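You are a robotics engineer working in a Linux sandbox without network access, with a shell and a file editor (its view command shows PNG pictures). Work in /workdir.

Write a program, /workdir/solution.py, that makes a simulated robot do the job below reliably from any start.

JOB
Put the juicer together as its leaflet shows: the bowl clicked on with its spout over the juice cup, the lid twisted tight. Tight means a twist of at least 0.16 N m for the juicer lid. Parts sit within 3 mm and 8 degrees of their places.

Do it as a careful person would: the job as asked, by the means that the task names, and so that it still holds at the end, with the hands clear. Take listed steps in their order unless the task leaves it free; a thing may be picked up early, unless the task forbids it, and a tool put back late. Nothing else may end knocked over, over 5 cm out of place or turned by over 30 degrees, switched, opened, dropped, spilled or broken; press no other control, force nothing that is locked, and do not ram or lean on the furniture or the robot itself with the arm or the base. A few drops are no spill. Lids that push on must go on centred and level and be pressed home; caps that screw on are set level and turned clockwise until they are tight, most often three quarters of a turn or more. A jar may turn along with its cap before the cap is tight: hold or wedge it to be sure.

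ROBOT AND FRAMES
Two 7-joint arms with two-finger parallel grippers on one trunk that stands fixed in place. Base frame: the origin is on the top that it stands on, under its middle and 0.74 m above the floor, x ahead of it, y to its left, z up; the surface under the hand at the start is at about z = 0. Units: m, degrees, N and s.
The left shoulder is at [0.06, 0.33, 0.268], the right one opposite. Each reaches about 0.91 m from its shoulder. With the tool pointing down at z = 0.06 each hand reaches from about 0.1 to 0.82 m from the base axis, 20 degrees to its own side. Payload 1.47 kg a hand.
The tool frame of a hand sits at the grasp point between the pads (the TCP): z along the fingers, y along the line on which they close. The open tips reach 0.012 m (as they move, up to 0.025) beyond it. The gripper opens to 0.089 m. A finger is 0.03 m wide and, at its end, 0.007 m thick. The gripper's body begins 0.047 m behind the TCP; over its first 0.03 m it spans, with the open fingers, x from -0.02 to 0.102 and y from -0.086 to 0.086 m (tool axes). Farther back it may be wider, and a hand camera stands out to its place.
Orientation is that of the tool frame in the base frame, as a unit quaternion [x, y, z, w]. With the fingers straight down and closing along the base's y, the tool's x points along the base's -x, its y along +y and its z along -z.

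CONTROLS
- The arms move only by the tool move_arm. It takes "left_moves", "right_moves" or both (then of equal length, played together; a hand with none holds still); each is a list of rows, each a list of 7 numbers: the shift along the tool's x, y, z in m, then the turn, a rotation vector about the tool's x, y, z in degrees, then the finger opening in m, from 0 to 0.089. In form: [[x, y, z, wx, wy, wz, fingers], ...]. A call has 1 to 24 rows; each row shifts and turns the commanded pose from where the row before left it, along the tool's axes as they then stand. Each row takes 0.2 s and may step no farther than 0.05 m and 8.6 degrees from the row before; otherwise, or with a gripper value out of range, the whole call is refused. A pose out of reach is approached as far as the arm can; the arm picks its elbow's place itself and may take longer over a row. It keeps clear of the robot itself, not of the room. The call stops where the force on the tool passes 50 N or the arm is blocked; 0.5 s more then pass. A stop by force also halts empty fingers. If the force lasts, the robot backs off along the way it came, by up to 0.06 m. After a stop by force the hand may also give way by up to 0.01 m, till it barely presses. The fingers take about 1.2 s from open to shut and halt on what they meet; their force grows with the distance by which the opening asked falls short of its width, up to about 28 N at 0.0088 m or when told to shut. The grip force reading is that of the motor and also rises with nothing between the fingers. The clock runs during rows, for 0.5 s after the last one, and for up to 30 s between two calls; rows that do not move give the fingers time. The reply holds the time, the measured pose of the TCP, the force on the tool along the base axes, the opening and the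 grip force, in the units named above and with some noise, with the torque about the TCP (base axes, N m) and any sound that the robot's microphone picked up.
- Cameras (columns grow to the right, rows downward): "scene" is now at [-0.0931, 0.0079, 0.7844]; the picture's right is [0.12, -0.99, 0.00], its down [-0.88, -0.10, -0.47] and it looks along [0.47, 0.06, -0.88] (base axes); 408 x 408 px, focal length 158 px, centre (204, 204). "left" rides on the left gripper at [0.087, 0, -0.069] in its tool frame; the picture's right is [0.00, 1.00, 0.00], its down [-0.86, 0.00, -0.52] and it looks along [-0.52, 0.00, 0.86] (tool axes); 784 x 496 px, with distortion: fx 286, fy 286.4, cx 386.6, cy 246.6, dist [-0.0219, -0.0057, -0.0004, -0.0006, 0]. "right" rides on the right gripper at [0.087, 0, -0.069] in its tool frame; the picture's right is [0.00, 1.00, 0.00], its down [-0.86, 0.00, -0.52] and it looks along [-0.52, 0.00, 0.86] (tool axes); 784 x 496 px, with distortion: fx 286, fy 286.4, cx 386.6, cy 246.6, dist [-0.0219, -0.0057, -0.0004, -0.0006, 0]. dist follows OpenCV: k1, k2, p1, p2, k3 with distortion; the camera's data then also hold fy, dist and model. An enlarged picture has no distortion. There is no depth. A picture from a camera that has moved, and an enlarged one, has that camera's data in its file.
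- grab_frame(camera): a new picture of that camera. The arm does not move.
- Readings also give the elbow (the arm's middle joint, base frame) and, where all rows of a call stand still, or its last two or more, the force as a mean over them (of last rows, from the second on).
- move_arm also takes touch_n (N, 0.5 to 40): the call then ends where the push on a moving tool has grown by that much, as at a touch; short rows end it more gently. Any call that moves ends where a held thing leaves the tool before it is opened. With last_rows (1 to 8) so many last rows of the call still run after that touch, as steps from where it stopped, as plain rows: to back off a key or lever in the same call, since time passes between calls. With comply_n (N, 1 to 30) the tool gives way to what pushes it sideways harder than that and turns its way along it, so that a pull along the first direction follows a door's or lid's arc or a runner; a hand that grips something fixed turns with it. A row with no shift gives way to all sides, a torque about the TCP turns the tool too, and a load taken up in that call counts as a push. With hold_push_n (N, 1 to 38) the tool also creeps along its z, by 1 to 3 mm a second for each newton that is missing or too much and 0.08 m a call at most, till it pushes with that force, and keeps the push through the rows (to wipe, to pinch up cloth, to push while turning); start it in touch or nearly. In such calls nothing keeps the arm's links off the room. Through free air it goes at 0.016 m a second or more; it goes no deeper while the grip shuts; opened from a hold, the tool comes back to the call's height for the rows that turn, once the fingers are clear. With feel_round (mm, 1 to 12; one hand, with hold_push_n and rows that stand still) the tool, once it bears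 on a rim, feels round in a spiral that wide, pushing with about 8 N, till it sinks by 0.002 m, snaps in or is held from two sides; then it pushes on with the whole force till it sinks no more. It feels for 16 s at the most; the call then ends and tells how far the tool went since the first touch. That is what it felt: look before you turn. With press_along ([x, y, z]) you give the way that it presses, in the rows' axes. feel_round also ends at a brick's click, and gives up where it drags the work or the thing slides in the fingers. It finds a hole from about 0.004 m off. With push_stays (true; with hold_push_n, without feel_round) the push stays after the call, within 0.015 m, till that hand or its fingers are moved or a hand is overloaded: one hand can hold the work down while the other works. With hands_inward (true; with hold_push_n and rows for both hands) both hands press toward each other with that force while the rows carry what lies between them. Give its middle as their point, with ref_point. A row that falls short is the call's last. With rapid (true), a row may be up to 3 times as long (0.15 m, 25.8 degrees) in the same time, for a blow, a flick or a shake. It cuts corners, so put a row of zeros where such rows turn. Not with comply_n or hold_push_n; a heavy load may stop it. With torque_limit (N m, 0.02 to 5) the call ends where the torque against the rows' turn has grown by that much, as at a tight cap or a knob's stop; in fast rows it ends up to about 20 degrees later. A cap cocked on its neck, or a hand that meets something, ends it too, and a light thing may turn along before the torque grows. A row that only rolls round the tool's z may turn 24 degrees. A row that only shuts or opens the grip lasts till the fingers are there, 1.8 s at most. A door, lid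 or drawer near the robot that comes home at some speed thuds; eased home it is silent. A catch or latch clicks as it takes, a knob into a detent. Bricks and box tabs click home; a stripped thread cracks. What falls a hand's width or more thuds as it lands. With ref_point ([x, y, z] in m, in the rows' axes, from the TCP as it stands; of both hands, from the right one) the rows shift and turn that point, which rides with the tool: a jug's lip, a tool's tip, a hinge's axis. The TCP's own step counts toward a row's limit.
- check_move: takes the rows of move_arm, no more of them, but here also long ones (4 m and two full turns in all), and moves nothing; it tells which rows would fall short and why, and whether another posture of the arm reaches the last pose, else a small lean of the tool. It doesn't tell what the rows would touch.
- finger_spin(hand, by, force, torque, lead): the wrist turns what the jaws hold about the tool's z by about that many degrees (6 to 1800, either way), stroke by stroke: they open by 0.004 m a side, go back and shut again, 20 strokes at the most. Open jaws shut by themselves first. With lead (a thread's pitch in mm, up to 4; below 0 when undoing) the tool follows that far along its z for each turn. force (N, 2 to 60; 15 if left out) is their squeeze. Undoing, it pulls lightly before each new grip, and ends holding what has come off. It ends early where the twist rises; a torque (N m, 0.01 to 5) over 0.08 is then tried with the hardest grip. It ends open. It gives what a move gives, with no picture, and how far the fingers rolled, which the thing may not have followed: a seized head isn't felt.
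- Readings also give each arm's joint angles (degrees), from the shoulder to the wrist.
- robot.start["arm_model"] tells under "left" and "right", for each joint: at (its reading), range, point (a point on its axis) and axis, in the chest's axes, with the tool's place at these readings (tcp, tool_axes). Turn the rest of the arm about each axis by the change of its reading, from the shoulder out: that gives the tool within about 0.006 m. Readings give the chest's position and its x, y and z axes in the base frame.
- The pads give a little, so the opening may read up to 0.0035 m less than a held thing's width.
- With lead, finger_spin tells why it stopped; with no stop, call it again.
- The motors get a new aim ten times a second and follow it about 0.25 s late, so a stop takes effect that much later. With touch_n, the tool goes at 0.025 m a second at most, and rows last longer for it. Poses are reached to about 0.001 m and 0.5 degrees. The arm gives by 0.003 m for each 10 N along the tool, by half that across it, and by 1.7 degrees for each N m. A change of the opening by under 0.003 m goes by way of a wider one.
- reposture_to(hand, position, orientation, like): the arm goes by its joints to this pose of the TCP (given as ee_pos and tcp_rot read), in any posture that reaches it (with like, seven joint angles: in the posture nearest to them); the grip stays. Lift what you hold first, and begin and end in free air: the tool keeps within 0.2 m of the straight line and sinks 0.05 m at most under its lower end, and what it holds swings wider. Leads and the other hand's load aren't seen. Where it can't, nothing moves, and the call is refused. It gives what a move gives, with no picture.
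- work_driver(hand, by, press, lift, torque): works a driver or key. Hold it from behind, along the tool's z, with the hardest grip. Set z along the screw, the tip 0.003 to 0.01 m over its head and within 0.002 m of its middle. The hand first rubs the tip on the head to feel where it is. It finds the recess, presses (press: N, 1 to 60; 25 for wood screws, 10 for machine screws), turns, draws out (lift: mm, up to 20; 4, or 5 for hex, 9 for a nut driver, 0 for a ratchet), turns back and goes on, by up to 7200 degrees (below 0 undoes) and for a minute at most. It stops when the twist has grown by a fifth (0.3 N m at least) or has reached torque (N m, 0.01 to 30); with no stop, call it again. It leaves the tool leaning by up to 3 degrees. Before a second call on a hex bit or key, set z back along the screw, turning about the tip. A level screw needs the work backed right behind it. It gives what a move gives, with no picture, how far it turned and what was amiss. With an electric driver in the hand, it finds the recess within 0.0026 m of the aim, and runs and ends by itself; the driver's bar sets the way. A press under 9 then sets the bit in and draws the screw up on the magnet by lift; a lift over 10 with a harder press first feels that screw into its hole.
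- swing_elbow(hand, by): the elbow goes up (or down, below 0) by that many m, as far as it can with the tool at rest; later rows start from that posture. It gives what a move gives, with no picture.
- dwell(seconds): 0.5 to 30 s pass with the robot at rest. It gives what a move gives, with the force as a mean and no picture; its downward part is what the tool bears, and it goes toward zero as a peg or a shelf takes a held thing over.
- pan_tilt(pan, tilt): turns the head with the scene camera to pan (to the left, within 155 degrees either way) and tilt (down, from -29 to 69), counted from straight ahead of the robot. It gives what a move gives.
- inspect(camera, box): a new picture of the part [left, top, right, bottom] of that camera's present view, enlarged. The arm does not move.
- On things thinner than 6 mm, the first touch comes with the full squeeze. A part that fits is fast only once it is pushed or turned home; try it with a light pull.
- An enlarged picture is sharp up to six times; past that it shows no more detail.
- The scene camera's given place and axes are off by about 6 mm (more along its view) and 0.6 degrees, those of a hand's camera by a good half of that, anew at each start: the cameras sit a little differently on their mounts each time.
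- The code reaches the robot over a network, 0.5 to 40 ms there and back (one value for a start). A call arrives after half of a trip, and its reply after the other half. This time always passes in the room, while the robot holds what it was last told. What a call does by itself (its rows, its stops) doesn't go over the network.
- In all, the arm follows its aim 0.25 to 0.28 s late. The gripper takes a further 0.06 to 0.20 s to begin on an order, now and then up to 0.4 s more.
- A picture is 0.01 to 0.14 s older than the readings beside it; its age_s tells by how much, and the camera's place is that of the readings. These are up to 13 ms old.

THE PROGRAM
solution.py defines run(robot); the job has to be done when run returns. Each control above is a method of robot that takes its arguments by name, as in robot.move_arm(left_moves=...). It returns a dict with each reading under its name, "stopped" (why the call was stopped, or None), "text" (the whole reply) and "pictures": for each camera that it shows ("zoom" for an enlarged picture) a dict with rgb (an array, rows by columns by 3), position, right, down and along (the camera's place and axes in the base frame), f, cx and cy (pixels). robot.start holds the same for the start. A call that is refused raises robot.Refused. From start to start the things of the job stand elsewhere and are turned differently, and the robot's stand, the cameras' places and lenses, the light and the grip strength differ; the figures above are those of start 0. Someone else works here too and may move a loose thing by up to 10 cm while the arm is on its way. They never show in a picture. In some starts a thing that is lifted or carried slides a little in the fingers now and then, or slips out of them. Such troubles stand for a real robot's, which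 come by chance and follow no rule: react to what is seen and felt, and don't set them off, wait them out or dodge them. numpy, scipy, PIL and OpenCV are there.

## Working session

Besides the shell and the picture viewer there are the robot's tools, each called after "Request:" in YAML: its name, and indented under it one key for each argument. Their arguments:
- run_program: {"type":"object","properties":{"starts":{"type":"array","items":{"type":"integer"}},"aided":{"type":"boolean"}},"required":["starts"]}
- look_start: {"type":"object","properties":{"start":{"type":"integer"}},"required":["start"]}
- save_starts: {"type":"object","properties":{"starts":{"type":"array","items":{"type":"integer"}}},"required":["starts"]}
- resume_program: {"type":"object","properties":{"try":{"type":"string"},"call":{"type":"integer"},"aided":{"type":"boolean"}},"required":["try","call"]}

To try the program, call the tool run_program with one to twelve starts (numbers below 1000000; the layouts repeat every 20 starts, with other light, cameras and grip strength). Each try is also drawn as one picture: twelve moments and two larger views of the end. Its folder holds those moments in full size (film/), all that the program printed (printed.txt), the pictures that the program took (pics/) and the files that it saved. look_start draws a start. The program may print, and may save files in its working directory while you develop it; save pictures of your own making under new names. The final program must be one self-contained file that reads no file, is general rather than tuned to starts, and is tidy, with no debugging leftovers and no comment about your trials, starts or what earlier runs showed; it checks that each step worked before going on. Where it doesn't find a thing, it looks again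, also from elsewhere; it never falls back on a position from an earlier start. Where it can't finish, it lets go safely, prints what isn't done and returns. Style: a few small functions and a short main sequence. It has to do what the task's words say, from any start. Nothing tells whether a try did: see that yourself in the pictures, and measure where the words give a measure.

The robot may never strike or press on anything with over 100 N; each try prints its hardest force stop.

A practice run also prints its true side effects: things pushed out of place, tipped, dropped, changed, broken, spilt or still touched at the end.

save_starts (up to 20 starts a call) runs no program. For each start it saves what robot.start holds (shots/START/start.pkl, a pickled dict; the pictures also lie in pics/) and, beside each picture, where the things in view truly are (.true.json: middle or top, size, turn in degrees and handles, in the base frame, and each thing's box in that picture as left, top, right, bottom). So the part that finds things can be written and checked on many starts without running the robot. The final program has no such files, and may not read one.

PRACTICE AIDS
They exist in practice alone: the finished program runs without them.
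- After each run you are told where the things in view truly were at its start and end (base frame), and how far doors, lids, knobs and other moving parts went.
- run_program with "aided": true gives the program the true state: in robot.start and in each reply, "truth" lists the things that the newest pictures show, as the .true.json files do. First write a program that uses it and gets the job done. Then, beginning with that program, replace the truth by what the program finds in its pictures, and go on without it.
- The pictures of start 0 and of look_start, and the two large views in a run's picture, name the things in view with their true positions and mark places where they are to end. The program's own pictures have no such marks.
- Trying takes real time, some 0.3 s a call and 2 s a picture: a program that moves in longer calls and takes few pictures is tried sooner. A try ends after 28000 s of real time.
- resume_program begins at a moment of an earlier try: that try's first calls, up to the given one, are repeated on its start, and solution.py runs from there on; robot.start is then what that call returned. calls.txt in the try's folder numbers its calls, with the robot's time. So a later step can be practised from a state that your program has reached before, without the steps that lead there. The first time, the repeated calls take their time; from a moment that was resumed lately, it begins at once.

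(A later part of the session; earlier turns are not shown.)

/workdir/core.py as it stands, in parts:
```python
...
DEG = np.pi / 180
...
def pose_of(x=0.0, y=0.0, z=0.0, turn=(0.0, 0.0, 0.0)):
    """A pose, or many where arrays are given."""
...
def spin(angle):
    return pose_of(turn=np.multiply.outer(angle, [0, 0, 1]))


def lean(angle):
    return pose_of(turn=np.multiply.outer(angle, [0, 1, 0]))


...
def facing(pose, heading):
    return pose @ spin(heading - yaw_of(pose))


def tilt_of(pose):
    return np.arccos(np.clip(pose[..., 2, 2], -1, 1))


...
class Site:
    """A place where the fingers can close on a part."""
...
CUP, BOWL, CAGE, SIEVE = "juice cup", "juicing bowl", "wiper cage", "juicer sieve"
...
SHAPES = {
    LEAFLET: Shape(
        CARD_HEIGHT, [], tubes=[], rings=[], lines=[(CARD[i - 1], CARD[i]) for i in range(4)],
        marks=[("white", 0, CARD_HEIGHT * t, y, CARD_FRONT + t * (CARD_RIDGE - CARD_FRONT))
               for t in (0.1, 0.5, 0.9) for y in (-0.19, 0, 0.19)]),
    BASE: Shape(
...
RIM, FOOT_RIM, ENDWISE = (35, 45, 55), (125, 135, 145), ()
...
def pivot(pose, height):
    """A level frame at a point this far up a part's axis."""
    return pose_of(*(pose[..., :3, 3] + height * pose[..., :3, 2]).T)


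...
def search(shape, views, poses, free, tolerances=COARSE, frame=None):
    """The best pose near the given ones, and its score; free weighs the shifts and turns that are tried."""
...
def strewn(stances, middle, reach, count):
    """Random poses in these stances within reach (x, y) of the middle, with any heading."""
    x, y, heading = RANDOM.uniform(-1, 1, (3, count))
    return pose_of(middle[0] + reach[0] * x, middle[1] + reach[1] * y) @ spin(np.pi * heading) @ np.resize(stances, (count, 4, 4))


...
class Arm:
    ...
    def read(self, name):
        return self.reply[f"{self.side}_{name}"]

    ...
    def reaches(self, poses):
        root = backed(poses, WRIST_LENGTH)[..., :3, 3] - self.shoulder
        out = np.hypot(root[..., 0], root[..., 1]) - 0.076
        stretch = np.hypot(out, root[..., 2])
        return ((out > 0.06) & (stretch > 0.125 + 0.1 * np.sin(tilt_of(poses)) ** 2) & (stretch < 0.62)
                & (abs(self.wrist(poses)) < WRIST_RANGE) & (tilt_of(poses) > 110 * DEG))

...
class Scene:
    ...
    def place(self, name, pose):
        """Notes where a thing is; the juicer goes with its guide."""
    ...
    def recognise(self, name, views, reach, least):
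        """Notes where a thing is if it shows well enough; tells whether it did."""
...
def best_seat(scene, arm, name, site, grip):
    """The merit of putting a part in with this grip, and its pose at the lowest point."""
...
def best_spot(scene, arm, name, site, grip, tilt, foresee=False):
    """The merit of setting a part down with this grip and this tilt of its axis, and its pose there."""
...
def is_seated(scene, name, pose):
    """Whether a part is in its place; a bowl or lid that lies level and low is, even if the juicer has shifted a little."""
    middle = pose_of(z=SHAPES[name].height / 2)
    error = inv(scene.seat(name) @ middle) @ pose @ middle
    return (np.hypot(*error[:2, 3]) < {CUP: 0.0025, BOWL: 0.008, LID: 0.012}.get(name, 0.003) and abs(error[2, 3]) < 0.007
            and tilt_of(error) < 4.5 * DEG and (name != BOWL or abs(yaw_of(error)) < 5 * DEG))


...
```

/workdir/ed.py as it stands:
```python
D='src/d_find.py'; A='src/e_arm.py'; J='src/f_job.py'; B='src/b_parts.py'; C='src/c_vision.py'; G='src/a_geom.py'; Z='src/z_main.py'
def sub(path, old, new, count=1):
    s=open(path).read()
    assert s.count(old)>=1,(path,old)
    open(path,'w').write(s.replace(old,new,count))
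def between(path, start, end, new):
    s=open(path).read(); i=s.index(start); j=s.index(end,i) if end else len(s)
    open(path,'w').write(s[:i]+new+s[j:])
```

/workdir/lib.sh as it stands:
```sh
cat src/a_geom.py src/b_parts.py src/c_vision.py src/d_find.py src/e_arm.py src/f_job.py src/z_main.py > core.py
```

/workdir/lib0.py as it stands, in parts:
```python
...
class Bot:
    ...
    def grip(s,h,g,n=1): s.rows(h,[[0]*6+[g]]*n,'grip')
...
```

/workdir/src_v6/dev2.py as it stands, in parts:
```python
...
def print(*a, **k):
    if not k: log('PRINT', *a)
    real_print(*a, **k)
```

```bash
cd /workdir && sed -n 900,1250p solution.py
```

```text
        self.move(raised(self.pose, CRUISE_HEIGHT - self.pose[2, 3]))
        with suppress(self.robot.Refused):
            if self.pose[2, 3] > CARD_HEIGHT + 0.1:
                self.reply = self.call("reposture_to", hand=self.side, position=goal[:3, 3].tolist(), like=EASY_POSTURE,
                                       orientation=Rotation.from_matrix(goal[:3, :3]).as_quat().tolist())
                self.aim = self.pose
        if gap(self.pose, goal) > 0.02:
            raise Mishap(f"the {self.side} hand does not get clear")

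    def sweep(self, start, goal, bends):
        """Poses at height 0 from start to goal, bent sideways, round the shoulder and within the wrist's range."""
        ends = np.array([start, goal])
        out = ends[:, :2, 3] - self.shoulder[:2]
        wrists = self.wrist(ends)
        if abs(wrists[0]) > WRIST_RANGE:        # near half a turn, only the joint tells which way it is wound
            wound = self.read("joint angles")[6] * DEG * np.sign(self.shoulder[1])
            wrists[0] = wound + wrap(wrists[0] - wound)
        leans = [turn_of(end) for end in inv(spin(yaw_of(ends @ DOWN)) @ DOWN) @ ends]
        ahead, t = out[1] - out[0], np.linspace(0, 1, 40)[:, None]
        at = out[0] + t * ahead + (bends[0] * np.sin(np.pi * t) + bends[1] * np.sin(2 * np.pi * t)) * ahead[::-1] * [-1, 1]
        at *= np.maximum(1, min(0.22, *np.linalg.norm(out, axis=1)) / np.linalg.norm(at, axis=1, keepdims=True))
        yaws = np.arctan2(at[:, 1], at[:, 0]) + np.pi + np.linspace(*wrists, len(t))
        return pose_of(*(at + self.shoulder[:2]).T) @ spin(yaws) @ DOWN @ pose_of(turn=np.linspace(*leans, len(t)))

    def route(self, goal, room, bends):
        """A way to the goal that is no higher than it has to be with a load, and well up without one."""
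        way, points = self.sweep(self.pose, goal, bends), self.points
        gone = np.r_[0, np.cumsum(gap(way[:-1], way[1:]))]
        margins = np.minimum(0.02, 0.004 + 0.3 * np.minimum(gone, gone[-1] - gone))
        way[:, 0, 3] -= np.maximum(0, margins - room.before_wall(apply(way, points)))
        heights = maximum_filter1d(room.lowest(way, points, self.floor, margins), 3)
        if not self.load:
            heights = np.maximum(heights, np.linspace(self.pose[2, 3], goal[2, 3], len(way)))
        heights = np.minimum(heights, CRUISE_HEIGHT)
        heights[:2], heights[-3:] = np.maximum(heights[:2], self.pose[2, 3]), np.maximum(heights[-3:], goal[2, 3])
        way[:, 2, 3] = heights
        drop = apply(way, points)[..., 2].min(-1)
        return way, (drop[1:] * np.diff(gone)).sum() + 0.03 * abs(np.diff(heights)).sum() + 0.01 * (~self.reaches(way)).sum()

    def travel(self, goal, room):
        """Goes to the goal past all things."""
        bends = grid(span(0.4, 0.1), span(0.1, 0.1)) if self.load else [(0, 0)]
        way, _ = min((self.route(goal, room, bend) for bend in bends), key=lambda route: route[1])
        step = 0.025 if self.load else 0.04
        stop = gap(self.pose, way[0]) > 0.005 and self.move(way[0], step=step)
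        for leg in np.array_split(way[1:], 1 if tilt_of(way).min() > 155 * DEG else 4):     # a leaning hand lets the elbow sink
            stop = stop or self.move(*leg, step=step) or self.lift_elbow()
        if not stop:
            care = {"touch_n": 6} if room.clearance(apply(goal, self.points)) < 0.004 else {}
            stop = gap(self.pose, goal) > 0.004 and self.move(goal, step=step, **care)
        if stop or gap(self.pose, goal) > 0.012:
            raise Mishap(f"the {self.side} hand did not get through")

    def look(self, points, margin=0.0):
        """An enlarged picture of these points, in which the fingers count as hiding what lies behind them."""
        seen = (apply(inv(self.pose @ CAMERA), points)[:, None] + grid(*[[-margin, margin]] * 2, [0])).reshape(-1, 3)
        pixels = np.array([386.6, 246.6]) + 286 * seen[:, :2] / np.maximum(seen[:, 2:], 0.02)
        size = np.array([784, 496])
        low, high = np.clip(pixels.min(0), 0, size), np.clip(pixels.max(0), 0, size)
        extent = size * np.clip(((high - low) / size).max(), 1 / 6, 1)
        corner = np.clip((low + high - extent) / 2, 0, size - extent)
        return self.picture([int(value) for value in (*corner, *corner + extent)])

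    def picture(self, box):
        view = View(self.call("inspect", camera=self.side, box=box)["pictures"]["zoom"], self.gains, self.mount)
        for side in (1, -1):
            view.cover(apply(self.pose, finger_points(self.read("grip_width"), side)))
        return view


# ---------------------------------------------------------------- where everything is

LOOKOUTS = [(0.43, 0.38, 8), (0.30, 0.2, 8), (0.33, 0.5, -10)]      # x, distance from the middle, lean in degrees
WIDE = [110, 0, 674, 357]                                           # the part of a hand's picture that is searched
HOVER = 0.03                                                        # how far over the juicer's opening a part is brought


class Scene:
    """Keeps track of the things with the cameras."""

    def __init__(self, robot):
        self.robot, self.sounds = robot, []
        self.arms = [Arm(robot, side, self.sounds) for side in SHOULDERS]
        self.things, self.mounted, self.hidden, self.flat_spots = {}, [], [], []
        self.sides, self.tight, self.uncalibrated, self.phantoms = (0.0, 0.0), False, [], []

    @property
    def clicked(self):
        """Whether the bowl has been heard to snap on, and not to pop off since."""
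        heard = " ".join(self.sounds)
        return heard.rfind("snap") > heard.rfind("pop")

    def room(self, *without):
        return Room({name: pose for name, pose in self.things.items() if name not in without}, self.sides)

    def seat(self, name):
        return self.things[BASE] @ pose_of(*STEPS[name].seat)

    def is_sunk(self, name, pose):
        """Whether a part on the juicer is the sieve, so deep in the cage that the fingers cannot take it alone."""
        return name == SIEVE and pose[2, 3] < self.seat(name)[2, 3] + 0.012

    @property
    def guide(self):
        """The uppermost part that shows where the juicer's axis is."""
        return next((name for name in (LID, BOWL) if name in self.mounted), BASE)

    def place(self, name, pose):
        """Notes where a thing is; the juicer goes with its guide."""
        if name == self.guide:
            heading = yaw_of(self.things[BASE] if name == LID else pose)
            self.things[BASE] = pose_of(*(pose @ pose_of(z=SHAPES[name].height))[:2, 3]) @ spin(heading)
            self.things.update({part: self.seat(part) for part in self.mounted})
        else:
            self.things[name] = pose
        for _, y, radius, _ in posts(name, pose):
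            self.sides = min(self.sides[0], y - radius - 0.04), max(self.sides[1], y + radius + 0.04)

    def park(self, arm, lookout=LOOKOUTS[0]):
        x, aside, angle = lookout
        goal = pose_of(x, 0.08 + aside * np.sign(arm.shoulder[1]), CRUISE_HEIGHT) @ spin(np.pi) @ DOWN @ lean(angle * DEG)
        try:
            if gap(arm.pose, goal) > 0.02:
                arm.travel(goal, self.room())
        except Mishap:
            arm.unwind(goal)

    def other(self, arm):
        return next(other for other in self.arms if other is not arm)

    def make_way(self, arm):
        self.park(self.other(arm))

    def overview(self, lookout):
        """Pictures of the table from the head and from both hands, which stay at the lookout."""
        for arm in self.arms:
            self.park(arm)
            arm.fingers(0.089)
        wide = self.robot.start["pictures"]["scene"]
        half = min(203, int(0.7 * wide["f"]))
        picture = self.robot.inspect(camera="scene", box=[204 - half] * 2 + [204 + half] * 2)["pictures"]["zoom"]
        views = [View(picture, white_balance(wide))]
        for arm in self.arms:
            views[0].cover(arm.shoulder + grid(*[[-0.06, 0.06]] * 2, [-0.26, 0.3]))
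            with suppress(Mishap):
                self.park(arm, lookout)
            views.append(arm.picture(WIDE))
        self.hidden = []
        return views

    def candidates(self, name, views, reach):
        """Poses and scores for a thing where it was (reach 0), within reach of there, or anywhere (reach None)."""
        known = self.things.get(name)
        if known is None and reach is not None:
            return []
        if name == LEAFLET:
            return [find_leaflet(views) if known is None else (known, 1.0)]
        if reach == 0:
            return [search_around(name, views, known, COARSE)]
        area = TABLE if reach is None else (known[:2, 3], (reach, reach))
        if name == self.guide:
            return [search(SHAPES[name], views, strewn(pose_of(z=STEPS[name].seat[2] if name in STEPS else 0), *area, 40000), FLAT)]
        return search_table(name, views, area, COARSE)

    def examine(self, name, pose, settled):
        """A candidate's pose and score by enlarged pictures from both hands; other stances are tried unless it is settled."""
        views = [arm.look(apply(pose, hull(name)), 0.025) for arm in self.arms]
        for view, part in product(views, self.hidden):
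            view.cover(apply(self.things[part], hull(part)), 0.005)
        finds = [search_around(name, views, pose, FINE)]
        if not settled:
            finds = search_table(name, views, (pivot(pose, SHAPES[name].height / 2)[:2, 3], (0.02, 0.02)), FINE)
        return max(finds, key=lambda find: find[1])

    def hide(self, name, views):
        """Keeps a thing, or the juicer with its guide, from being taken for another."""
        parts = [BASE, *self.mounted] if name == self.guide else [name]
        self.hidden += parts
        for view, part in product(views, parts):
            view.cover(apply(self.things[part], hull(part)), 0.005)

    def doubt(self, name):
        """Notes that a thing may only have seemed to be where it was found."""
        self.phantoms.append(pivot(self.things[name], SHAPES[name].height / 2))

    def recognise(self, name, views, reach, least):
        """Notes where a thing is if it shows well enough; tells whether it did."""
        for pose, value in self.candidates(name, views, reach):
            if name != LEAFLET and value > 0.2 and (reach != 0 or value < SURE_SCORE):
                pose, value = self.examine(name, pose, reach == 0 or name == self.guide)
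            value -= sum(0.07 for phantom in self.phantoms if gap(phantom, pivot(pose, SHAPES[name].height / 2)) < 0.03)
            if value > (0.3 if name == LEAFLET else least):
                break
        else:
            return False
        if reach != 0 or gap(pose, self.things[name]) > 0.008:
            self.place(name, pose)
            if name == BASE:
                self.uncalibrated = list(self.arms)
        self.hide(name, views)
        return True

    def survey(self, needed):
        """Finds the things anew, looking from other places too while a needed one is missing; gives the missing ones."""
        wanted = [self.guide if name == BASE else name for name in SEARCH_ORDER if name not in self.mounted]
        popped = [self.guide] if BOWL in self.mounted and not self.clicked else []
        missing = [name for name in wanted if name in [*needed, *popped]]
        for least, lookout in product((FAIR_SCORE, LEAST_SCORE), LOOKOUTS):
            views, unseen = self.overview(lookout), wanted
            for reach in (0, 0.17):
                unseen = [name for name in unseen if not self.recognise(name, views, reach, least if name in missing else FAIR_SCORE)]
            for name in set(unseen) - set(missing):
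                self.hide(name, views)
            missing = [name for name in unseen if name in missing and not self.recognise(name, views, None, least)]
            if not missing:
                break
        if set(popped) & set(missing):
            del self.mounted[1:]
            raise Trouble("the juicer has come apart")
        for arm in self.arms:
            self.park(arm)
        return missing

    def sight(self, arm, name):
        """Measures a loose thing from close by; gives the view and the pose."""
        known = self.things[name]
        shape = crown(name) if known[2, 3] > 0.09 else SHAPES[name]
        view = arm.look(apply(known, hull(name)), 0.02)
        pose, share = measure(name, shape, view, known, ASKEW)
        if name == BOWL:
            pose, share = measure(name, shape, view, headed(view, pose, np.pi), ASKEW)
        if tilt_of(pose) < 14 * DEG:
            level, level_share = measure(name, shape, view, raised(upright(pose), pose[2, 3]), STANDING)
            if level_share > share - 0.1:
                pose, share = level, max(share, level_share)
        if share < LEAST_SHARE:
            self.doubt(name)
            raise Mishap(f"the {name} is not where it was")
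        return view, right_way_round(shape, view, pose) if name in (CUP, CAGE) else pose

    def calibrate(self, arm):
        """Looks at the base from four sides, to learn where it is and how the hand's camera sits."""
        self.make_way(arm)
        out = self.things[BASE][:2, 3] - arm.shoulder[:2]
        sightings = []
        for wrist, height, aside in ((-100, 0.29, 0.07), (-35, 0.21, -0.04), (35, 0.29, -0.08), (100, 0.21, 0.04)):
            goals = (pose_of(*(arm.shoulder[:2] + np.outer(np.linspace(1, 0.7, 16), out)).T, height)
                     @ spin(np.arctan2(out[1], out[0]) + np.pi + wrist * DEG) @ DOWN @ pose_of(y=aside))
            with suppress(Mishap):
                arm.travel(goals[arm.reaches(goals).argmax()], self.room())
            sightings.append(self.sight(arm, BASE))
        mount, pose, share = calibrate(*zip(*sightings))
        if share < 0.55:
            raise Mishap("the views of the base do not agree")
        arm.mount = mount
        self.place(BASE, pose)

    def get_bearings(self):
        for arm in self.arms:
            arm.move(raised(arm.pose, 0.4 - arm.pose[2, 3]))
        self.robot.pan_tilt(pan=8, tilt=55)
        missing = self.survey(SHAPES)
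        if missing:
            raise Trouble(f"the {' and the '.join(missing)} cannot be found")
        self.flat_spots = [self.things[name][:2, 3] for name in STEPS]

    def measure_base(self):
        """Calibrates both hands on the base, where it has been found anew."""
        for _ in range(10):
            if not self.uncalibrated:
                return
            try:
                self.calibrate(self.uncalibrated[0])
                del self.uncalibrated[0]
            except Mishap:
                self.survey([BASE])
        raise Trouble("the base cannot be measured")

    def see_load(self, arm):
        """Measures how the part sits in the fingers, searching wider while it does not show clearly."""
        name, expected = arm.load, arm.load_pose
        pads = arm.pose @ pose_of(z=tip_reach(arm.site.width) - 0.008)
        pose, spread = expected, np.array(PINCHED if arm.site.wall else GRIPPED)
        for wide in (1, 2, 1, 3, 1):
            view = arm.look(apply(pose, hull(name)), 0.02 * wide)
            pose, share = measure(name, held(name), view, pose, wide * spread, pads, restarts=50)
            if gap(inv(pose) @ pads, inv(expected) @ pads) > 0.035:
                pose = expected
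            elif share > 0.62:
                arm.grip = inv(pose) @ arm.pose
                return
        raise Mishap(f"the {name} cannot be made out in the fingers")

    def see_juicer(self, view):
        """Measures the juicer's axis in a view; tells whether it showed."""
        name, known = self.guide, self.things[self.guide]
        pose, share = measure(name, SHAPES[name], view, known, GUIDING)
        if share > LEAST_SHARE:
            self.place(name, aligned(pose, known))
        return share > LEAST_SHARE

    def juicer_has_moved(self, arm):
        """Whether this hand's camera shows the juicer somewhere else than it was."""
        known = self.things[self.guide]
        (pose, value), = self.candidates(self.guide, [arm.look(apply(known, hull(self.guide)), 0.11)], 0.11)
        return value > 0.3 and gap(pose, known) > 0.012

    def size_up(self, arm, hover):
        """Measures the juicer from beside it, where the load does not hide it, with the hand turned as it will be."""
        guide, load = self.things[self.guide], hover @ inv(arm.grip)
        over = pose_of(*(guide - load)[:2, 3], max(0.0, SHAPES[BASE].height + HOVER - load[2, 3])) @ hover
        goals = pose_of(*apply(spin(yaw_of(hover @ DOWN)), grid([0.045], [-0.1, 0.1], [0])).T) @ over
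        merits = merit(arm, goals, arm.points, self.room(arm.load), 0.0) - 0.1 * gap(goals, guide)
        arm.travel(goals[merits.argmax()], self.room(arm.load))
        view = arm.look(apply(guide, hull(self.guide)), 0.015)
        view.cover(apply(arm.load_pose, hull(arm.load)), 0.003)
        if not self.see_juicer(view):
            self.hidden = []
            self.recognise(self.guide, [one.picture(WIDE) for one in self.arms], 0.17, LEAST_SCORE)
            raise Mishap("the juicer is not where it was")

    def see_on_juicer(self, arm, name, anew):
        """Looks for a part in or on the juicer, from where the hand is or anew from right above; gives its pose, or None."""
        shape, seat = crown(name), self.seat(name)
        above = raised(seat, SHAPES[name].height + 0.07) @ TURNS @ DOWN
        if anew or gap(arm.pose, above[0]) > 0.06 or arm.pose[2, 3] < above[0, 2, 3] - 0.04:
            with suppress(Mishap):
                arm.travel(above[merit(arm, above, arm.points, self.room(), 0.0).argmax()], self.room())
        view = arm.look(apply(seat, hull(name)), 0.025)
        if name not in (CUP, BOWL, LID):
            self.see_juicer(view)
            seat = self.seat(name)
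        pose, share = measure(name, shape, view, seat, SEATED, pivot(seat, shape.height))
        if share < (0.76 if name == PUSHER else LEAST_SHARE) or tint_score(shape, [view], pose[None], True)[0] < 0.25:
            return None
        if self.is_sunk(name, pose):
            return None if cage_is_empty(view, seat) else leaning_sieve(view, seat)
        return pose


# ---------------------------------------------------------------- choosing grips and places

PRESSED = BOWL, LID, PUSHER


def grips(site):
    """Tool poses, in the part's frame, that put the pads on this site."""
    if site.leans == ENDWISE:
        yield from pose_of(z=site.z, turn=(np.pi / 2, 0, 0)) @ TURNS[::18] @ pose_of(z=0.008 - tip_reach(site.width))
    for angle in {sign * degrees * DEG for degrees in site.leans for sign in (1, -1)}:
        corner, inset = (0.015 * np.sin(2 * angle), 0) if site.wall else (0, 0.01 * abs(np.sin(angle)))
```

```bash
cd /workdir && sed -n 1250,1600p solution.py
```

```text
        corner, inset = (0.015 * np.sin(2 * angle), 0) if site.wall else (0, 0.01 * abs(np.sin(angle)))
        for side in {site.wall, -site.wall}:
            yield pose_of(0, side, site.z) @ DOWN @ lean(angle) @ pose_of(corner, 0, inset - tip_reach(site.width))


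def merit(arm, tools, points, room, headroom):
    """How good tool poses are: within reach, with these points clear of things, upright, and far from the wrist's stop."""
    merits = np.full(len(tools), -1.0)
    usable = arm.reaches(tools) & arm.reaches(raised(tools, headroom)) & arm.reaches(backed(tools, 0.06))
    if usable.any():
        tools = tools[usable]
        swept = np.hstack([apply(tools, points), apply(backed(tools, 0.07), points), arm.forearm(tools)])
        merits[usable] = (np.minimum(room.clearance(swept), 0.03)
                          - 0.004 * (arm.wrist(tools) / WRIST_RANGE) ** 2 - 0.02 * gap(tools, pose_of(*arm.shoulder))
                          - 0.012 * np.arccos(np.minimum(1, -tools[:, 2, 2])))
    return merits


def has_slid(name, site, grip):
    """Whether a part that is held by its top has slid most of the way out of the fingers."""
    top, tips = SHAPES[name].height, (grip @ pose_of(z=tip_reach(site.width)))[2, 3]
    return site is STEPS[name].sites[0] and top - tips < (top - site.z) / 3


def best_seat(scene, arm, name, site, grip):
    """The merit of putting a part in with this grip, and its pose at the lowest point."""
    step = STEPS[name]
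    poses = raised(scene.seat(name), step.rest - step.seat[2]) @ (TURNS[:1] if name == BOWL else TURNS)
    room = scene.room(name, *([] if name == BOWL else scene.mounted))
    merits = merit(arm, poses @ grip, hand_points(site.opening), room, step.top + HOVER - step.rest)
    if name == LID:
        merits += 0.01 * arm.wrist(poses @ grip)
    usable = site is step.sites[0] and grip[2, 2] < -np.cos(22 * DEG) and not has_slid(name, site, grip)
    return merits.max() if usable else -1.0, poses[merits.argmax()]


def free_spots(scene, name):
    """Level places for a part: on the bare table before the leaflet, or where a part has stood."""
    bare = apply(scene.things[LEAFLET], grid(np.arange(-0.36, -0.14, 0.035), span(0.14, 0.035), [0]))[:, :2]
    spots = np.vstack([bare[bare[:, 0] > 0.17], scene.flat_spots])
    space = scene.room(name).beside(np.c_[spots, 0 * spots[:, 0]]).min(1) - np.hypot(*hull(name).T[:2]).max()
    return spots[space > min(0.025, space.max() - 0.005)]


def best_spot(scene, arm, name, site, grip, tilt, foresee=False):
    """The merit of setting a part down with this grip and this tilt of its axis, and its pose there."""
    rolls = resting(name, tilt)
    stance = rolls[(rolls @ grip)[:, 2, 2].argmin()]
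    poses = (pose_of(*free_spots(scene, name).T)[:, None] @ TURNS[::2] @ stance).reshape(-1, 4, 4)
    near = arm.load_pose if has_slid(name, site, grip) else scene.seat(name)
    merits = merit(arm, poses @ grip, hand_points(site.opening), scene.room(name), 0.05) - 0.03 * gap(poses, near)
    if foresee and tilt == SHAPES[name].lying:
        good = RANDOM.permutation(poses[merits >= merits.max() - 0.015])[:30]
        return merits.max(), max(good, key=lambda pose: ease(scene, name, pose))
    return merits.max(), poses[merits.argmax()]


def ease(scene, name, pose):
    """The merit of the best grip by which a part that lies like this can be stood up."""
    return max((value for value, _, _, grip in options(scene, name, pose, []) if grip[2, 2] < -np.cos(63 * DEG)), default=-1.0)


def table_tilts(name):
    """The tilts at which a part may be let go on the table: upright, so that it rights itself, or lying."""
    shape = SHAPES[name]
    return 0.0, 0.35 * np.arctan2(min(ring[0] for ring in shape.rings if ring[0] > 0.015), shape.height / 2), shape.lying


def options(scene, name, pose, failed):
    """For each arm and way to hold a part as it lies, the best grip: (merit, arm, site, grip)."""
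    room = scene.room(name)
    for arm in scene.arms:
        for site in STEPS[name].sites:
            for grip in grips(site):
                tools = pose @ TURNS @ grip
                merits = merit(arm, tools, hand_points(site.opening), room, 0.05)
                for tool in failed:
                    merits -= 0.02 * (abs(tools - tool).max((1, 2)) < 0.3)
                if name == BOWL:
                    pinch = (TURNS @ grip)[:, :2, 3]
                    merits[pinch[:, 0] > 0.6 * np.linalg.norm(pinch, axis=1)] = -1.0
                every = name == BOWL and site is STEPS[name].sites[0]
                for index in range(len(TURNS)) if every else [merits.argmax()]:
                    if merits[index] > -0.035:
                        yield merits[index], arm, site, TURNS[index] @ grip


def plan(scene, name, failed):
    """The arm, site and grip that bring a part furthest: into the juicer, else upright, else onto its side; or None."""
    picks = list(options(scene, name, scene.things[name], failed))
    for tilt in (None, *table_tilts(name)):
        plans = []
        for pick, *choice in picks:
            put, pose = best_seat(scene, choice[0], name, *choice[1:]) if tilt is None else best_spot(scene, choice[0], name, *choice[1:], tilt)
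            if put > -0.035:
                plans.append((min(pick, put) + 0.2 * (pick + put), choice, pose))
        for _, (arm, site, grip), pose in sorted(plans, key=lambda one: -one[0])[:12]:
            scene.make_way(arm)
            if arm.confirms(backed(scene.things[name] @ grip, 0.07), scene.things[name] @ grip, raised(pose, 0.03) @ grip):
                return arm, site, grip
    return None


# ---------------------------------------------------------------- handling the parts

def approach(scene, arm, name, site, grip):
    """Brings the open fingers round a part, after a close look at it."""
    arm.opening, arm.site = site.opening, site
    known = scene.things[name]
    arm.travel(backed(known @ grip, 0.07), scene.room())
    _, pose = scene.sight(arm, name)
    scene.place(name, pose)
    goal = pose @ grip
    if abs(pose - known)[:3].max() > 0.35 or merit(arm, goal[None], arm.points, scene.room(name), 0.05)[0] < -0.04:
        raise Mishap(f"the {name} lies otherwise than it seemed")
    if any(arm.move(backed(goal, back), step=0.008, touch_n=5) for back in (0.07, 0.035, 0)):
        raise Mishap(f"the fingers met something at the {name}")


def grasp(scene, arm, name, grip):
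    """Shuts the fingers; in the juicer they may catch a neighbour's wall too, so the width has to be right."""
    arm.fingers(0.0)
    if not arm.holds(0.004 if scene.things[name][2, 3] > 0.09 else 0.008):
        raise Mishap(f"the fingers did not close on the {name}")
    arm.load, arm.grip = name, grip


def put_down(scene, arm):
    """Lowers the held part onto the table, upright if the grip allows it."""
    name = arm.load
    for tilt in table_tilts(name):
        value, pose = best_spot(scene, arm, name, arm.site, arm.grip, tilt, foresee=True)
        if value > -0.04:
            break
    else:
        raise Trouble(f"there is no place to set the {name} down")
    arm.travel(raised(pose, 0.03) @ arm.grip, scene.room(name))
    with suppress(Mishap):
        scene.see_load(arm)
    arm.move(raised(pose, 0.02) @ arm.grip)
    arm.move(raised(pose, -0.008) @ arm.grip, step=0.003, touch_n=3)


def rest_load(scene, arm):
    """Sees to it that whatever the hand holds rests on something."""
    for _ in range(3):
        with suppress(Mishap):
            if arm.load and not is_seated(scene, arm.load, arm.load_pose):
                put_down(scene, arm)
            return


def lower(scene, arm):
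    """Carries the held part over its seat and feels it in; tells whether it got all the way down."""
    name, step = arm.load, STEPS[arm.load]
    turn = pose_of(turn=turn_of(inv(scene.seat(name)) @ best_seat(scene, arm, name, arm.site, arm.grip)[1]))

    def aim(height, aside=(0, 0)):
        return pose_of(*aside, height - step.seat[2]) @ scene.seat(name) @ turn @ arm.grip

    scene.size_up(arm, aim(step.top + HOVER))
    arm.travel(aim(step.top + HOVER), scene.room(name))
    for height in (step.top + 0.008, step.gate + 0.005):
        scene.see_load(arm)
        if best_seat(scene, arm, name, arm.site, arm.grip)[0] < -0.04:
            raise Mishap(f"the {name} has slid in the fingers")
        if arm.move(aim(max(arm.load_pose[2, 3], step.top + 0.008)), aim(height), step=0.006, touch_n=4):
            return False
    through = max(step.gate - 0.007, step.rest + 0.002)
    for aside in RANDOM.normal(size=(4, 2)) * [[0], [0], [0.0007], [0.0007]]:
        if not arm.move(aim(through, aside), step=0.0015, touch_n=2.5) or arm.load_pose[2, 3] < through + 0.003:
            break
        arm.move(aim(step.gate + 0.004, aside))
        if name == LID and not scene.clicked:       # the bowl came up with it, so it is on the thread
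            return True
    else:
        return False
    if name != LID:
        arm.move(aim(step.rest + 0.002 if name in PRESSED else step.seat[2] - 0.008, aside), step=0.003, touch_n=4)
    return arm.load_pose[2, 3] < step.rest + 0.006


def click(scene, arm):
    """Bears down on the held part until the bowl is heard to snap on, easing it up and aside for each new push."""
    middle = arm.pose
    for turn in range(8):
        if turn and not scene.clicked:
            arm.move(pose_of(*0.0004 * turn * np.array([np.cos(2.4 * turn), np.sin(2.4 * turn)]), 0.009) @ middle, step=0.002)
            arm.press(4)
        if not scene.clicked:
            arm.press(10)
    return scene.clicked


def tighten(scene, arm):
    """Turns the lid clockwise, with a fresh grip where the wrist runs out, until the twist tells that it is tight."""
    turned, twists = 0, [0.0]
    while twists[-1] < 0.3 and min(twists[-6:]) < 0.19:
        if turned > 270:
            arm.move(raised(arm.pose, 0.015), step=0.003, touch_n=2.5)
            raise Mishap("the lid does not get tight")
        if arm.wrist(arm.pose) < -WRIST_RANGE:
            arm.load = None
            arm.fingers(arm.site.opening)
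            arm.move(*arm.load_pose @ TURNS[1:13] @ arm.grip)
            arm.fingers(0.0)
            arm.load = LID
        if not click(scene, arm) and turned > 20:
            raise Mishap("the bowl does not click")
        stroke = 12 if twists[-1] < 0.1 else 4
        arm.press(10, arm.load_pose @ spin(-stroke * DEG) @ arm.grip)
        turned += stroke
        twists.append(arm.read("wrist_torque")[2])
    scene.tight = True


def is_seated(scene, name, pose):
    """Whether a part is in its place; a bowl or lid that lies level and low is, even if the juicer has shifted a little."""
    middle = pose_of(z=SHAPES[name].height / 2)
    error = inv(scene.seat(name) @ middle) @ pose @ middle
    return (np.hypot(*error[:2, 3]) < {CUP: 0.0025, BOWL: 0.008, LID: 0.012}.get(name, 0.003) and abs(error[2, 3]) < 0.007
            and tilt_of(error) < 4.5 * DEG and (name != BOWL or abs(yaw_of(error)) < 5 * DEG))


def deliver(scene, arm):
    """Puts the held part into the juicer."""
    name = arm.load
    if name == BOWL or not is_seated(scene, name, arm.load_pose):
        arm.move(raised(arm.pose, 0.02), step=0.02)
        scene.see_load(arm)
        if best_seat(scene, arm, name, arm.site, arm.grip)[0] < -0.04:
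            raise Mishap(f"the {name} needs another grip")
        if not any(lower(scene, arm) for _ in range(4)):
            raise Mishap(f"the {name} does not go in")
    if name in PRESSED:
        arm.press(4)
        click(scene, arm)
    if name == LID:
        tighten(scene, arm)


def nudge(scene, arm, name, pose):
    """Helps a basket that hangs askew in the bowl into place with the shut fingers."""
    heading = np.arctan2(pose[1, 2], pose[0, 2])
    frame = pose_of(*scene.seat(name)[:3, 3]) @ spin(heading)
    if scene.is_sunk(name, pose):
        way = frame @ pose_of(np.array([0, 0, 0.017, 0]), 0, np.array([0.1, 0.038, 0.038, 0.038]))
    else:
        rim = apply(inv(frame) @ pose_of(*pose[:3, 3]) @ spin(heading) @ lean(tilt_of(pose)), np.array([[-0.044, 0, 0.076]]))[0]
        way = frame @ pose_of(rim[0], 0, np.array([rim[2] + 0.02, 0.076]))
    way = min((way @ spin(turn) @ DOWN @ pose_of(z=-tip_reach(0)) for turn in (0, np.pi)), key=lambda way: abs(arm.wrist(way[0])))
    arm.opening = 0.0
    arm.travel(way[0], scene.room())
    for goal in way[1:]:
        arm.move(goal, step=0.005, touch_n=4)
    arm.opening = 0.03
    arm.move(way[0])


def check(scene, arm, name):
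    """Looks at a part that was let go over the juicer, and nudges a basket home with either hand; gives its pose, or None."""
    for nudges_left in reversed(range(9)):
        pose = scene.see_on_juicer(arm, name, False)
        if pose is None:
            pose = scene.see_on_juicer(arm, name, True)
        if pose is None or name not in (CAGE, SIEVE) or is_seated(scene, name, pose) or tilt_of(pose) > 25 * DEG or not nudges_left:
            return pose
        if nudges_left % 3 == 0 and scene.other(arm).reaches(raised(scene.seat(name), 0.15) @ TURNS @ DOWN).any():
            arm = scene.other(arm)
            scene.make_way(arm)
        with suppress(Mishap):
            nudge(scene, arm, name, pose)


def attempt(scene, name, failed, arm, site, grip):
    """Tries once to take a part and put it in, notes where it was left and frees the hand."""
    failed.append(scene.things[name] @ grip)
    try:
        approach(scene, arm, name, site, grip)
        if len(failed) == 1 and scene.juicer_has_moved(scene.other(arm)):
            raise Mishap("the juicer has been moved")
        grasp(scene, arm, name, grip)
        failed.clear()
        deliver(scene, arm)
    except Mishap as mishap:
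        print(f"{mishap}; trying again")
        rest_load(scene, arm)
    if not failed:
        scene.place(name, arm.load_pose if arm.load else upright(arm.load_pose))
    arm.let_go()


def mount(scene, name):
    """Brings one part into its place, wherever it stands or falls on the way."""
    failed, scene.phantoms = [], []
    for _ in range(12):
        scene.measure_base()
        choice = plan(scene, name, failed)
        if choice is None:
            if len(scene.phantoms) > 4:
                break
            print(f"no hand can take the {name} where it seems to lie; looking again")
            scene.doubt(name)
            scene.survey([name])
            continue
        attempt(scene, name, failed, *choice)
        arm = choice[0]
        pose = check(scene, arm, name) if gap(scene.things[name], scene.seat(name)) < 0.05 else None
        if pose is None:
            if not scene.survey([name]):
                continue
            pose = check(scene, arm, name)
        if pose is None:
            raise Trouble(f"the {name} cannot be found")
        if is_seated(scene, name, pose) and (scene.clicked or name not in PRESSED) and (scene.tight or name != LID):
            scene.mounted.append(name)
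            scene.place(name, pose if name == scene.guide else scene.seat(name))
            return
        if scene.is_sunk(name, pose):
            break
        scene.things[name] = pose
    raise Trouble(f"the {name} could not be put in")


def withdraw(scene):
    """Sets down whatever is still held and takes both hands clear."""
    for arm in scene.arms:
        with suppress(Mishap, Trouble):
            if arm.load:
                rest_load(scene, arm)
                arm.let_go()
            scene.park(arm)


def run(robot):
    scene = Scene(robot)
    try:
        scene.get_bearings()
        for name in STEPS:
            mount(scene, name)
            print(f"the {name} is in place")
    except (Trouble, Mishap, robot.Refused) as trouble:
        print(f"Not done: {', '.join(name for name in STEPS if name not in scene.mounted)}, as {trouble}")
    withdraw(scene)
```

```bash
cd /workdir && awk 'length>124 {print FILENAME":"FNR": "length": "$0}' src/*.py; tail -c 200 src/b_parts.py | cat -A | tail -3; which black ruff autopep8 yapf 2>/dev/null
```

```text
src/aided.py:25: 130:     log('  LOCATE', name, ftr(name), 'MOVED %.0f' % (gap(new, s.things[name]) * 1000) if gap(new, s.things[name]) > 0.003 else '')
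src/aided.py:37: 164:     log('  INHAND', name, fmt(exp), ftr(name), 'd', (d * 1000).round(1), 'SLID' if np.linalg.norm(d) > 0.0025 or TRUTH[name]['tilt'] > 2 else '', 'base', ftr(BASE))
src/aided.py:42: 137:     look(arm, corners(name, s.things[name])[len(foot_points(name)):] if name not in (CUP, BOWL) else corners(name, s.things[name]), 0.03)
src/b_parts.py:63: 129:         tubes=[(0.063, 0, 0, 0.016), (0.061, 0, 0, 0.06), (0.0585, 0, 0, 0.09), (0.0566, 0.052, 0, 0.1035), (0.0566, 0, 0, 0.1)],
src/b_parts.py:67: 126:         marks=[("green", 0.045, 0.105), ("green", 0.063, 0.03), ("green", 0.028, 0.013, -0.1), ("green", 0.015, 0.01, -0.1)]),
src/b_parts.py:94: 127:         rings=[(0.0435, 0.078), (0.040, 0.078), (0.0435, 0.069), (0.0403, 0.069), (0.030, 0.0), (0.026, 0.0), (0.0268, 0.009)],
src/b_parts.py:130: 126:                [Site(0.062, 0.006, STRAIGHT, 0.0452), Site(0.059, 0.006, RIM, 0.0452), Site(0.016, 0.006, FOOT_RIM, 0.0452)]),
src/c_vision.py:114: 125:         behind |= (squares[0] < (outer - 0.0003) ** 2) & (squares.max(0) > (inner + 0.0003) ** 2) & (abs(t[1] - t[2]) > 1e-3)
src/d_find.py:145: 130:     return pose_of(middle[0] + reach[0] * x, middle[1] + reach[1] * y) @ spin(np.pi * heading) @ np.resize(stances, (count, 4, 4))
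src/d_find.py:155: 129:     """For each stance of a part, the likeliest first: its best pose in an area, and the score less a toll for being unlikely."""
src/d_find.py:158: 125:     for tilts, toll in (([0.0], 0.0), ([SHAPES[name].lying], 0.02), ([steepest], 0.04), (np.linspace(0, steepest, 40), 0.1)):
src/d_find.py:179: 140:     heading = max(headings, key=lambda heading: sum(in_place(shape, view, facing(pose, heading)).sum() for view, pose in zip(views, poses)))
src/d_find.py:189: 127:             return np.concatenate([misfits(view, nudged(start, x, pivot(start, 0)), some) for view, some in zip(views, pairs)])
src/dev.py:26: 226:                 if o and t['name'] != CTX.get('load') and np.linalg.norm(np.subtract(o['centre'], t['centre'])) > .004 and t['name'] not in CTX.get('mounted', []): log('  MOVED', t['name'], o['centre'], t['centre'], t['tilt'])
src/dev.py:31: 193:             st = '>'.join(x for x in stack() if x not in ('run', 'call', 'stack', 'move', 'mount', '<lambda>', 'real_run', 'wrapped', '<genexpr>', 'deliver', 'attempt', 'get_bearings', 'send'))
src/dev.py:37: 168:                 log(s.n, '%.0fs' % r['time_s'], h[0], st, fmt(T @ DOWN), 'F', r[h + '_force'], 'Tz', r[h + '_wrist_torque'][2], 'w%.1f' % (r[h + '_grip_width'] * 1000),
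src/dev.py:38: 192:                     'J', *np.round(J).astype(int), 'Ez%.2f' % r[h + '_elbow'][2], ('STOP ' + r['stopped'][14:110]) if r['stopped'] else '', ('HEARD %s' % r['heard']) if r.get('heard') else '')
src/dev.py:40: 173:                 h = k['camera']; m = dict(n=s.n, stack=st, cam=h, box=k['box'], truth=dict(TRUTH), pic={a: b for a, b in r['pictures']['zoom'].items() if a != 'rgb'}, **CTX)
src/dev.py:41: 125:                 if h != 'scene': m.update(tcp=s.last[h + '_ee_pos'], rot=s.last[h + '_tcp_rot'], w=s.last[h + '_grip_width'])
src/dev.py:50: 126:         p = Proxy(robot); real_run(p); p.grab_frame(camera='scene'); p.grab_frame(camera='left'); p.grab_frame(camera='right')
src/dev.py:55: 178:                 o.append('%s %.1f/%.0f t%d%s' % (n[-4:], np.hypot(*d[:2]), d[2], t['tilt'], ' dy%.0f' % (wrap((t['yaw'] - TRUTH[BASE]['yaw']) * DEG) / DEG) if n == BOWL else ''))
src/dev2.py:24: 190:     return 'd(%.1f %.1f %.1f)%s%s Tt%s' % (*d * 1000, ' dy%.1f' % (wrap(yaw_of(T) - t['yaw'] * DEG) / DEG) if n in (BASE, BOWL) else '', ' !!' if np.linalg.norm(d) > .003 else '', t['tilt'])
src/dev2.py:28: 168:         n = get(s, arm, *a); CTX.update(name=n, mount=arm.mount.copy(), things=dict(s.things), mounted=list(s.mounted), grip=arm.grip, site=arm.site and vars(arm.site))
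src/dev2.py:31: 168: ctx('size_up', lambda s, arm, h: s.guide); ctx('sight', lambda s, arm, n: n); ctx('see_load', lambda s, arm, *a: arm.load); ctx('see_on_juicer', lambda s, arm, n, a: n)
src/dev2.py:36: 128:         CTX.update(name=n, mounts=[a.mount.copy() for a in s.arms], things=dict(s.things), recognised=list(s.hidden), cand=r[0])
src/dev2.py:41: 146: wrapm(Scene, 'calibrate', lambda r, s, arm: log('  CAL', arm.side, (arm.mount * [1e3, 1e3, 1e3, 57, 57, 57]).round(2), err(BASE, s.things[BASE])))
src/dev2.py:42: 211: wrapm(Scene, 'see_load', lambda r, s, arm, *o: log('  LOAD', arm.load, fmt(arm.load_pose), err(arm.load, arm.load_pose), max(SH), len(SH), 'slid %.1f' % (1000 * gap(arm.load_pose, arm.pose @ inv(CTX['grip'])))))
src/dev2.py:44: 178: wrapm(Scene, 'see_on_juicer', lambda r, s, arm, n, a: log('  ON', n, r is not None and (fmt(inv(s.seat(n)) @ r), err(n, r), bool(is_seated(s, n, r))), SH[-1:], max(SH), len(SH)))
src/dev2.py:45: 183: wrapm(None, 'plan', lambda r, s, n, f: CTX.update(load=n) or r and log('PLAN', n, r[0].side, STEPS[n].sites.index(r[1]), fmt(s.things[n]), 'lean %.0f' % (tilt_of(r[2] @ DOWN) / DEG)))
src/e_arm.py:37: 127:             rows.append((*place[:2], radius, place[2] + radius * np.sin(tilt) + (tilt >= 0.2) * 0.2 * top * abs(np.cos(tilt))))
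src/e_arm.py:250: 125:         return way, (drop[1:] * np.diff(gone)).sum() + 0.03 * abs(np.diff(heights)).sum() + 0.01 * (~self.reaches(way)).sum()
src/e_arm.py:258: 128:         for leg in np.array_split(way[1:], 1 if tilt_of(way).min() > 155 * DEG else 4):     # a leaning hand lets the elbow sink
src/f_job.py:92: 132:             return [search(SHAPES[name], views, strewn(pose_of(z=STEPS[name].seat[2] if name in STEPS else 0), *area, 40000), FLAT)]
src/f_job.py:96: 126:         """A candidate's pose and score by enlarged pictures from both hands; other stances are tried unless it is settled."""
src/f_job.py:141: 134:                 unseen = [name for name in unseen if not self.recognise(name, views, reach, least if name in missing else FAIR_SCORE)]
src/f_job.py:253: 125:         """Looks for a part in or on the juicer, from where the hand is or anew from right above; gives its pose, or None."""
src/f_job.py:340: 127:     return max((value for value, _, _, grip in options(scene, name, pose, []) if grip[2, 2] < -np.cos(63 * DEG)), default=-1.0)
src/f_job.py:374: 144:             put, pose = best_seat(scene, choice[0], name, *choice[1:]) if tilt is None else best_spot(scene, choice[0], name, *choice[1:], tilt)
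src/f_job.py:468: 126:             arm.move(pose_of(*0.0004 * turn * np.array([np.cos(2.4 * turn), np.sin(2.4 * turn)]), 0.009) @ middle, step=0.002)
src/f_job.py:529: 128:         rim = apply(inv(frame) @ pose_of(*pose[:3, 3]) @ spin(heading) @ lean(tilt_of(pose)), np.array([[-0.044, 0, 0.076]]))[0]
src/f_job.py:531: 130:     way = min((way @ spin(turn) @ DOWN @ pose_of(z=-tip_reach(0)) for turn in (0, np.pi)), key=lambda way: abs(arm.wrist(way[0])))
src/f_job.py:541: 126:     """Looks at a part that was let go over the juicer, and nudges a basket home with either hand; gives its pose, or None."""
src/f_job.py:546: 132:         if pose is None or name not in (CAGE, SIEVE) or is_seated(scene, name, pose) or tilt_of(pose) > 25 * DEG or not nudges_left:
    points += [(x + radius * c, y + radius * s, z)$
               for x, y, radius, top in SHAPES[name].bulk if x or y for z in (0, top) for c, s in around[::3]]$
    return np.array(points)$
```

```bash
cd /workdir && cp core.py core_before_wrap.py && cat > wrapit.py <<'EOF'
from ed import *
I=' '
sub(B,"(0.0585, 0, 0, 0.09), (0.0566, 0.052, 0, 0.1035)","(0.0585, 0, 0, 0.09),\n"+I*15+"(0.0566, 0.052, 0, 0.1035)")
sub(B,'("green", 0.063, 0.03), ("green", 0.028','("green", 0.063, 0.03),\n'+I*15+'("green", 0.028')
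sub(B,"(0.0403, 0.069), (0.030, 0.0)","(0.0403, 0.069),\n"+I*15+"(0.030, 0.0)")
sub(B,"Site(0.059, 0.006, RIM, 0.0452), Site(0.016","Site(0.059, 0.006, RIM, 0.0452),\n"+I*16+"Site(0.016")
sub(C,"behind |= (squares[0] < (outer - 0.0003) ** 2) & (squares.max(0) > (inner + 0.0003) ** 2) & (abs(t[1] - t[2]) > 1e-3)","behind |= ((squares[0] < (outer - 0.0003) ** 2) & (squares.max(0) > (inner + 0.0003) ** 2)\n"+I*19+"& (abs(t[1] - t[2]) > 1e-3))")
sub(D,"return pose_of(middle[0] + reach[0] * x, middle[1] + reach[1] * y) @ spin(np.pi * heading) @ np.resize(stances, (count, 4, 4))","return (pose_of(middle[0] + reach[0] * x, middle[1] + reach[1] * y) @ spin(np.pi * heading)\n"+I*12+"@ np.resize(stances, (count, 4, 4)))")
sub(D,"For each stance of a part, the likeliest first: its best pose in an area, and the score less a toll for being unlikely.","For each stance of a part, the likeliest first: its best pose in an area, and the score less a toll if rare.")
sub(D,"([steepest], 0.04), (np.linspace","([steepest], 0.04),\n"+I*24+"(np.linspace")
sub(D,"facing(pose, heading)).sum() for view, pose in zip(views, poses)))","facing(pose, heading)).sum()\n"+I*52+"for view, pose in zip(views, poses)))")
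sub(D,"pivot(start, 0)), some) for view, some in zip(views, pairs)])","pivot(start, 0)), some)\n"+I*35+"for view, some in zip(views, pairs)])")
sub(A,"rows.append((*place[:2], radius, place[2] + radius","rows.append((*place[:2], radius,\n"+I*25+"place[2] + radius")
sub(A,"return way, (drop[1:] * np.diff(gone)).sum() + 0.03 * abs(np.diff(heights)).sum() + 0.01 * (~self.reaches(way)).sum()","return way, ((drop[1:] * np.diff(gone)).sum() + 0.03 * abs(np.diff(heights)).sum()\n"+I*21+"+ 0.01 * (~self.reaches(way)).sum())")
sub(A,"        for leg in np.array_split(way[1:], 1 if tilt_of(way).min() > 155 * DEG else 4):     # a leaning hand lets the elbow sink","        # a leaning hand lets the elbow sink, so it goes in several legs\n        for leg in np.array_split(way[1:], 1 if tilt_of(way).min() > 155 * DEG else 4):")
sub(J,"return [search(SHAPES[name], views, strewn(pose_of","return [search(SHAPES[name], views,\n"+I*27+"strewn(pose_of")
sub(J,"A candidate's pose and score by enlarged pictures from both hands; other stances are tried unless it is settled.","A candidate's pose and score by enlarged pictures from both hands; in any stance unless it is settled.")
sub(J,"unseen = [name for name in unseen if not self.recognise(name, views, reach,","unseen = [name for name in unseen\n"+I*26+"if not self.recognise(name, views, reach,")
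sub(J,"Looks for a part in or on the juicer, from where the hand is or anew from right above; gives its pose, or None.","Looks for a part on the juicer, from where the hand is or anew from above; gives its pose, or None.")
sub(J,"if grip[2, 2] < -np.cos(63 * DEG)), default=-1.0)","if grip[2, 2] < -np.cos(63 * DEG)),\n"+I*15+"default=-1.0)")
sub(J,"put, pose = best_seat(scene, choice[0], name, *choice[1:]) if tilt is None else best_spot(scene, choice[0], name, *choice[1:], tilt)","put, pose = (best_seat(scene, choice[0], name, *choice[1:]) if tilt is None\n"+I*25+"else best_spot(scene, choice[0], name, *choice[1:], tilt))")
sub(J,"0.009) @ middle, step=0.002)","0.009) @ middle,\n"+I*21+"step=0.002)")
sub(J,"@ lean(tilt_of(pose)), np.array([[-0.044","@ lean(tilt_of(pose)),\n"+I*20+"np.array([[-0.044")
sub(J,"for turn in (0, np.pi)), key=lambda","for turn in (0, np.pi)),\n"+I*14+"key=lambda")
sub(J,"Looks at a part that was let go over the juicer, and nudges a basket home with either hand; gives its pose, or None.","Looks at a part that was let go over the juicer, and nudges a basket home; gives its pose, or None.")
sub(J,"if pose is None or name not in (CAGE, SIEVE) or is_seated(scene, name, pose) or tilt_of(pose) > 25 * DEG or not nudges_left:","if (pose is None or name not in (CAGE, SIEVE) or is_seated(scene, name, pose)\n"+I*16+"or tilt_of(pose) > 25 * DEG or not nudges_left):")
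open(B,'a').write("\n\n")
EOF
python wrapit.py && bash lib.sh && python - <<'EOF'
import ast
def norm(p):
    t=ast.parse(open(p).read())
    for n in ast.walk(t):
        if isinstance(n,(ast.FunctionDef,ast.ClassDef,ast.Module)) and ast.get_docstring(n): n.body[0].value.value=''
    return ast.dump(t)
print(norm('core.py')==norm('core_before_wrap.py'))
src=open('core.py').read()
import re,collections
t=ast.parse(src)
names=collections.Counter(re.findall(r'\b\w+\b',src))
for n in ast.walk(t):
    if isinstance(n,(ast.FunctionDef,ast.ClassDef)) and names[n.name]<2: print('unused',n.name)
for n in t.body:
    if isinstance(n,ast.Assign):
        for x in ast.walk(n.targets[0]):
            if isinstance(x,ast.Name) and names[x.id]<2: print('unused',x.id)
    if isinstance(n,(ast.Import,ast.ImportFrom)):
        for a in n.names:
            if names[a.asname or a.name]<2: print('unused',a.name)
EOF
grep -n -B3 "^# -----" core.py | grep -v "^--$" | head -50; awk 'length>124' core.py | wc -l; cp core.py solution.py
```

```text
True
unused run
24-    """The job cannot be finished."""
25-
26-
27:# ---------------------------------------------------------------- poses
107-RANDOM = np.random.default_rng(0)
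108-
109-
110:# ---------------------------------------------------------------- the things
281-    return np.array(points)
282-
283-
284:# ---------------------------------------------------------------- pictures
485-    return (np.clip(np.log(levels[1] / levels[0]), -0.3, 0.3) * in_sight).sum(1) / (in_sight.sum(1) + 10)
486-
487-
488:# ---------------------------------------------------------------- finding things
696-    return mount, pose, share
697-
698-
699:# ---------------------------------------------------------------- keeping clear
771-        return (np.maximum(below, floor) - points[..., 2]).max(-1)
772-
773-
774:# ---------------------------------------------------------------- the arms
981-        return view
982-
983-
984:# ---------------------------------------------------------------- where everything is
1253-        return pose
1254-
1255-
1256:# ---------------------------------------------------------------- choosing grips and places
1368-    return None
1369-
1370-
1371:# ---------------------------------------------------------------- handling the parts
0
```

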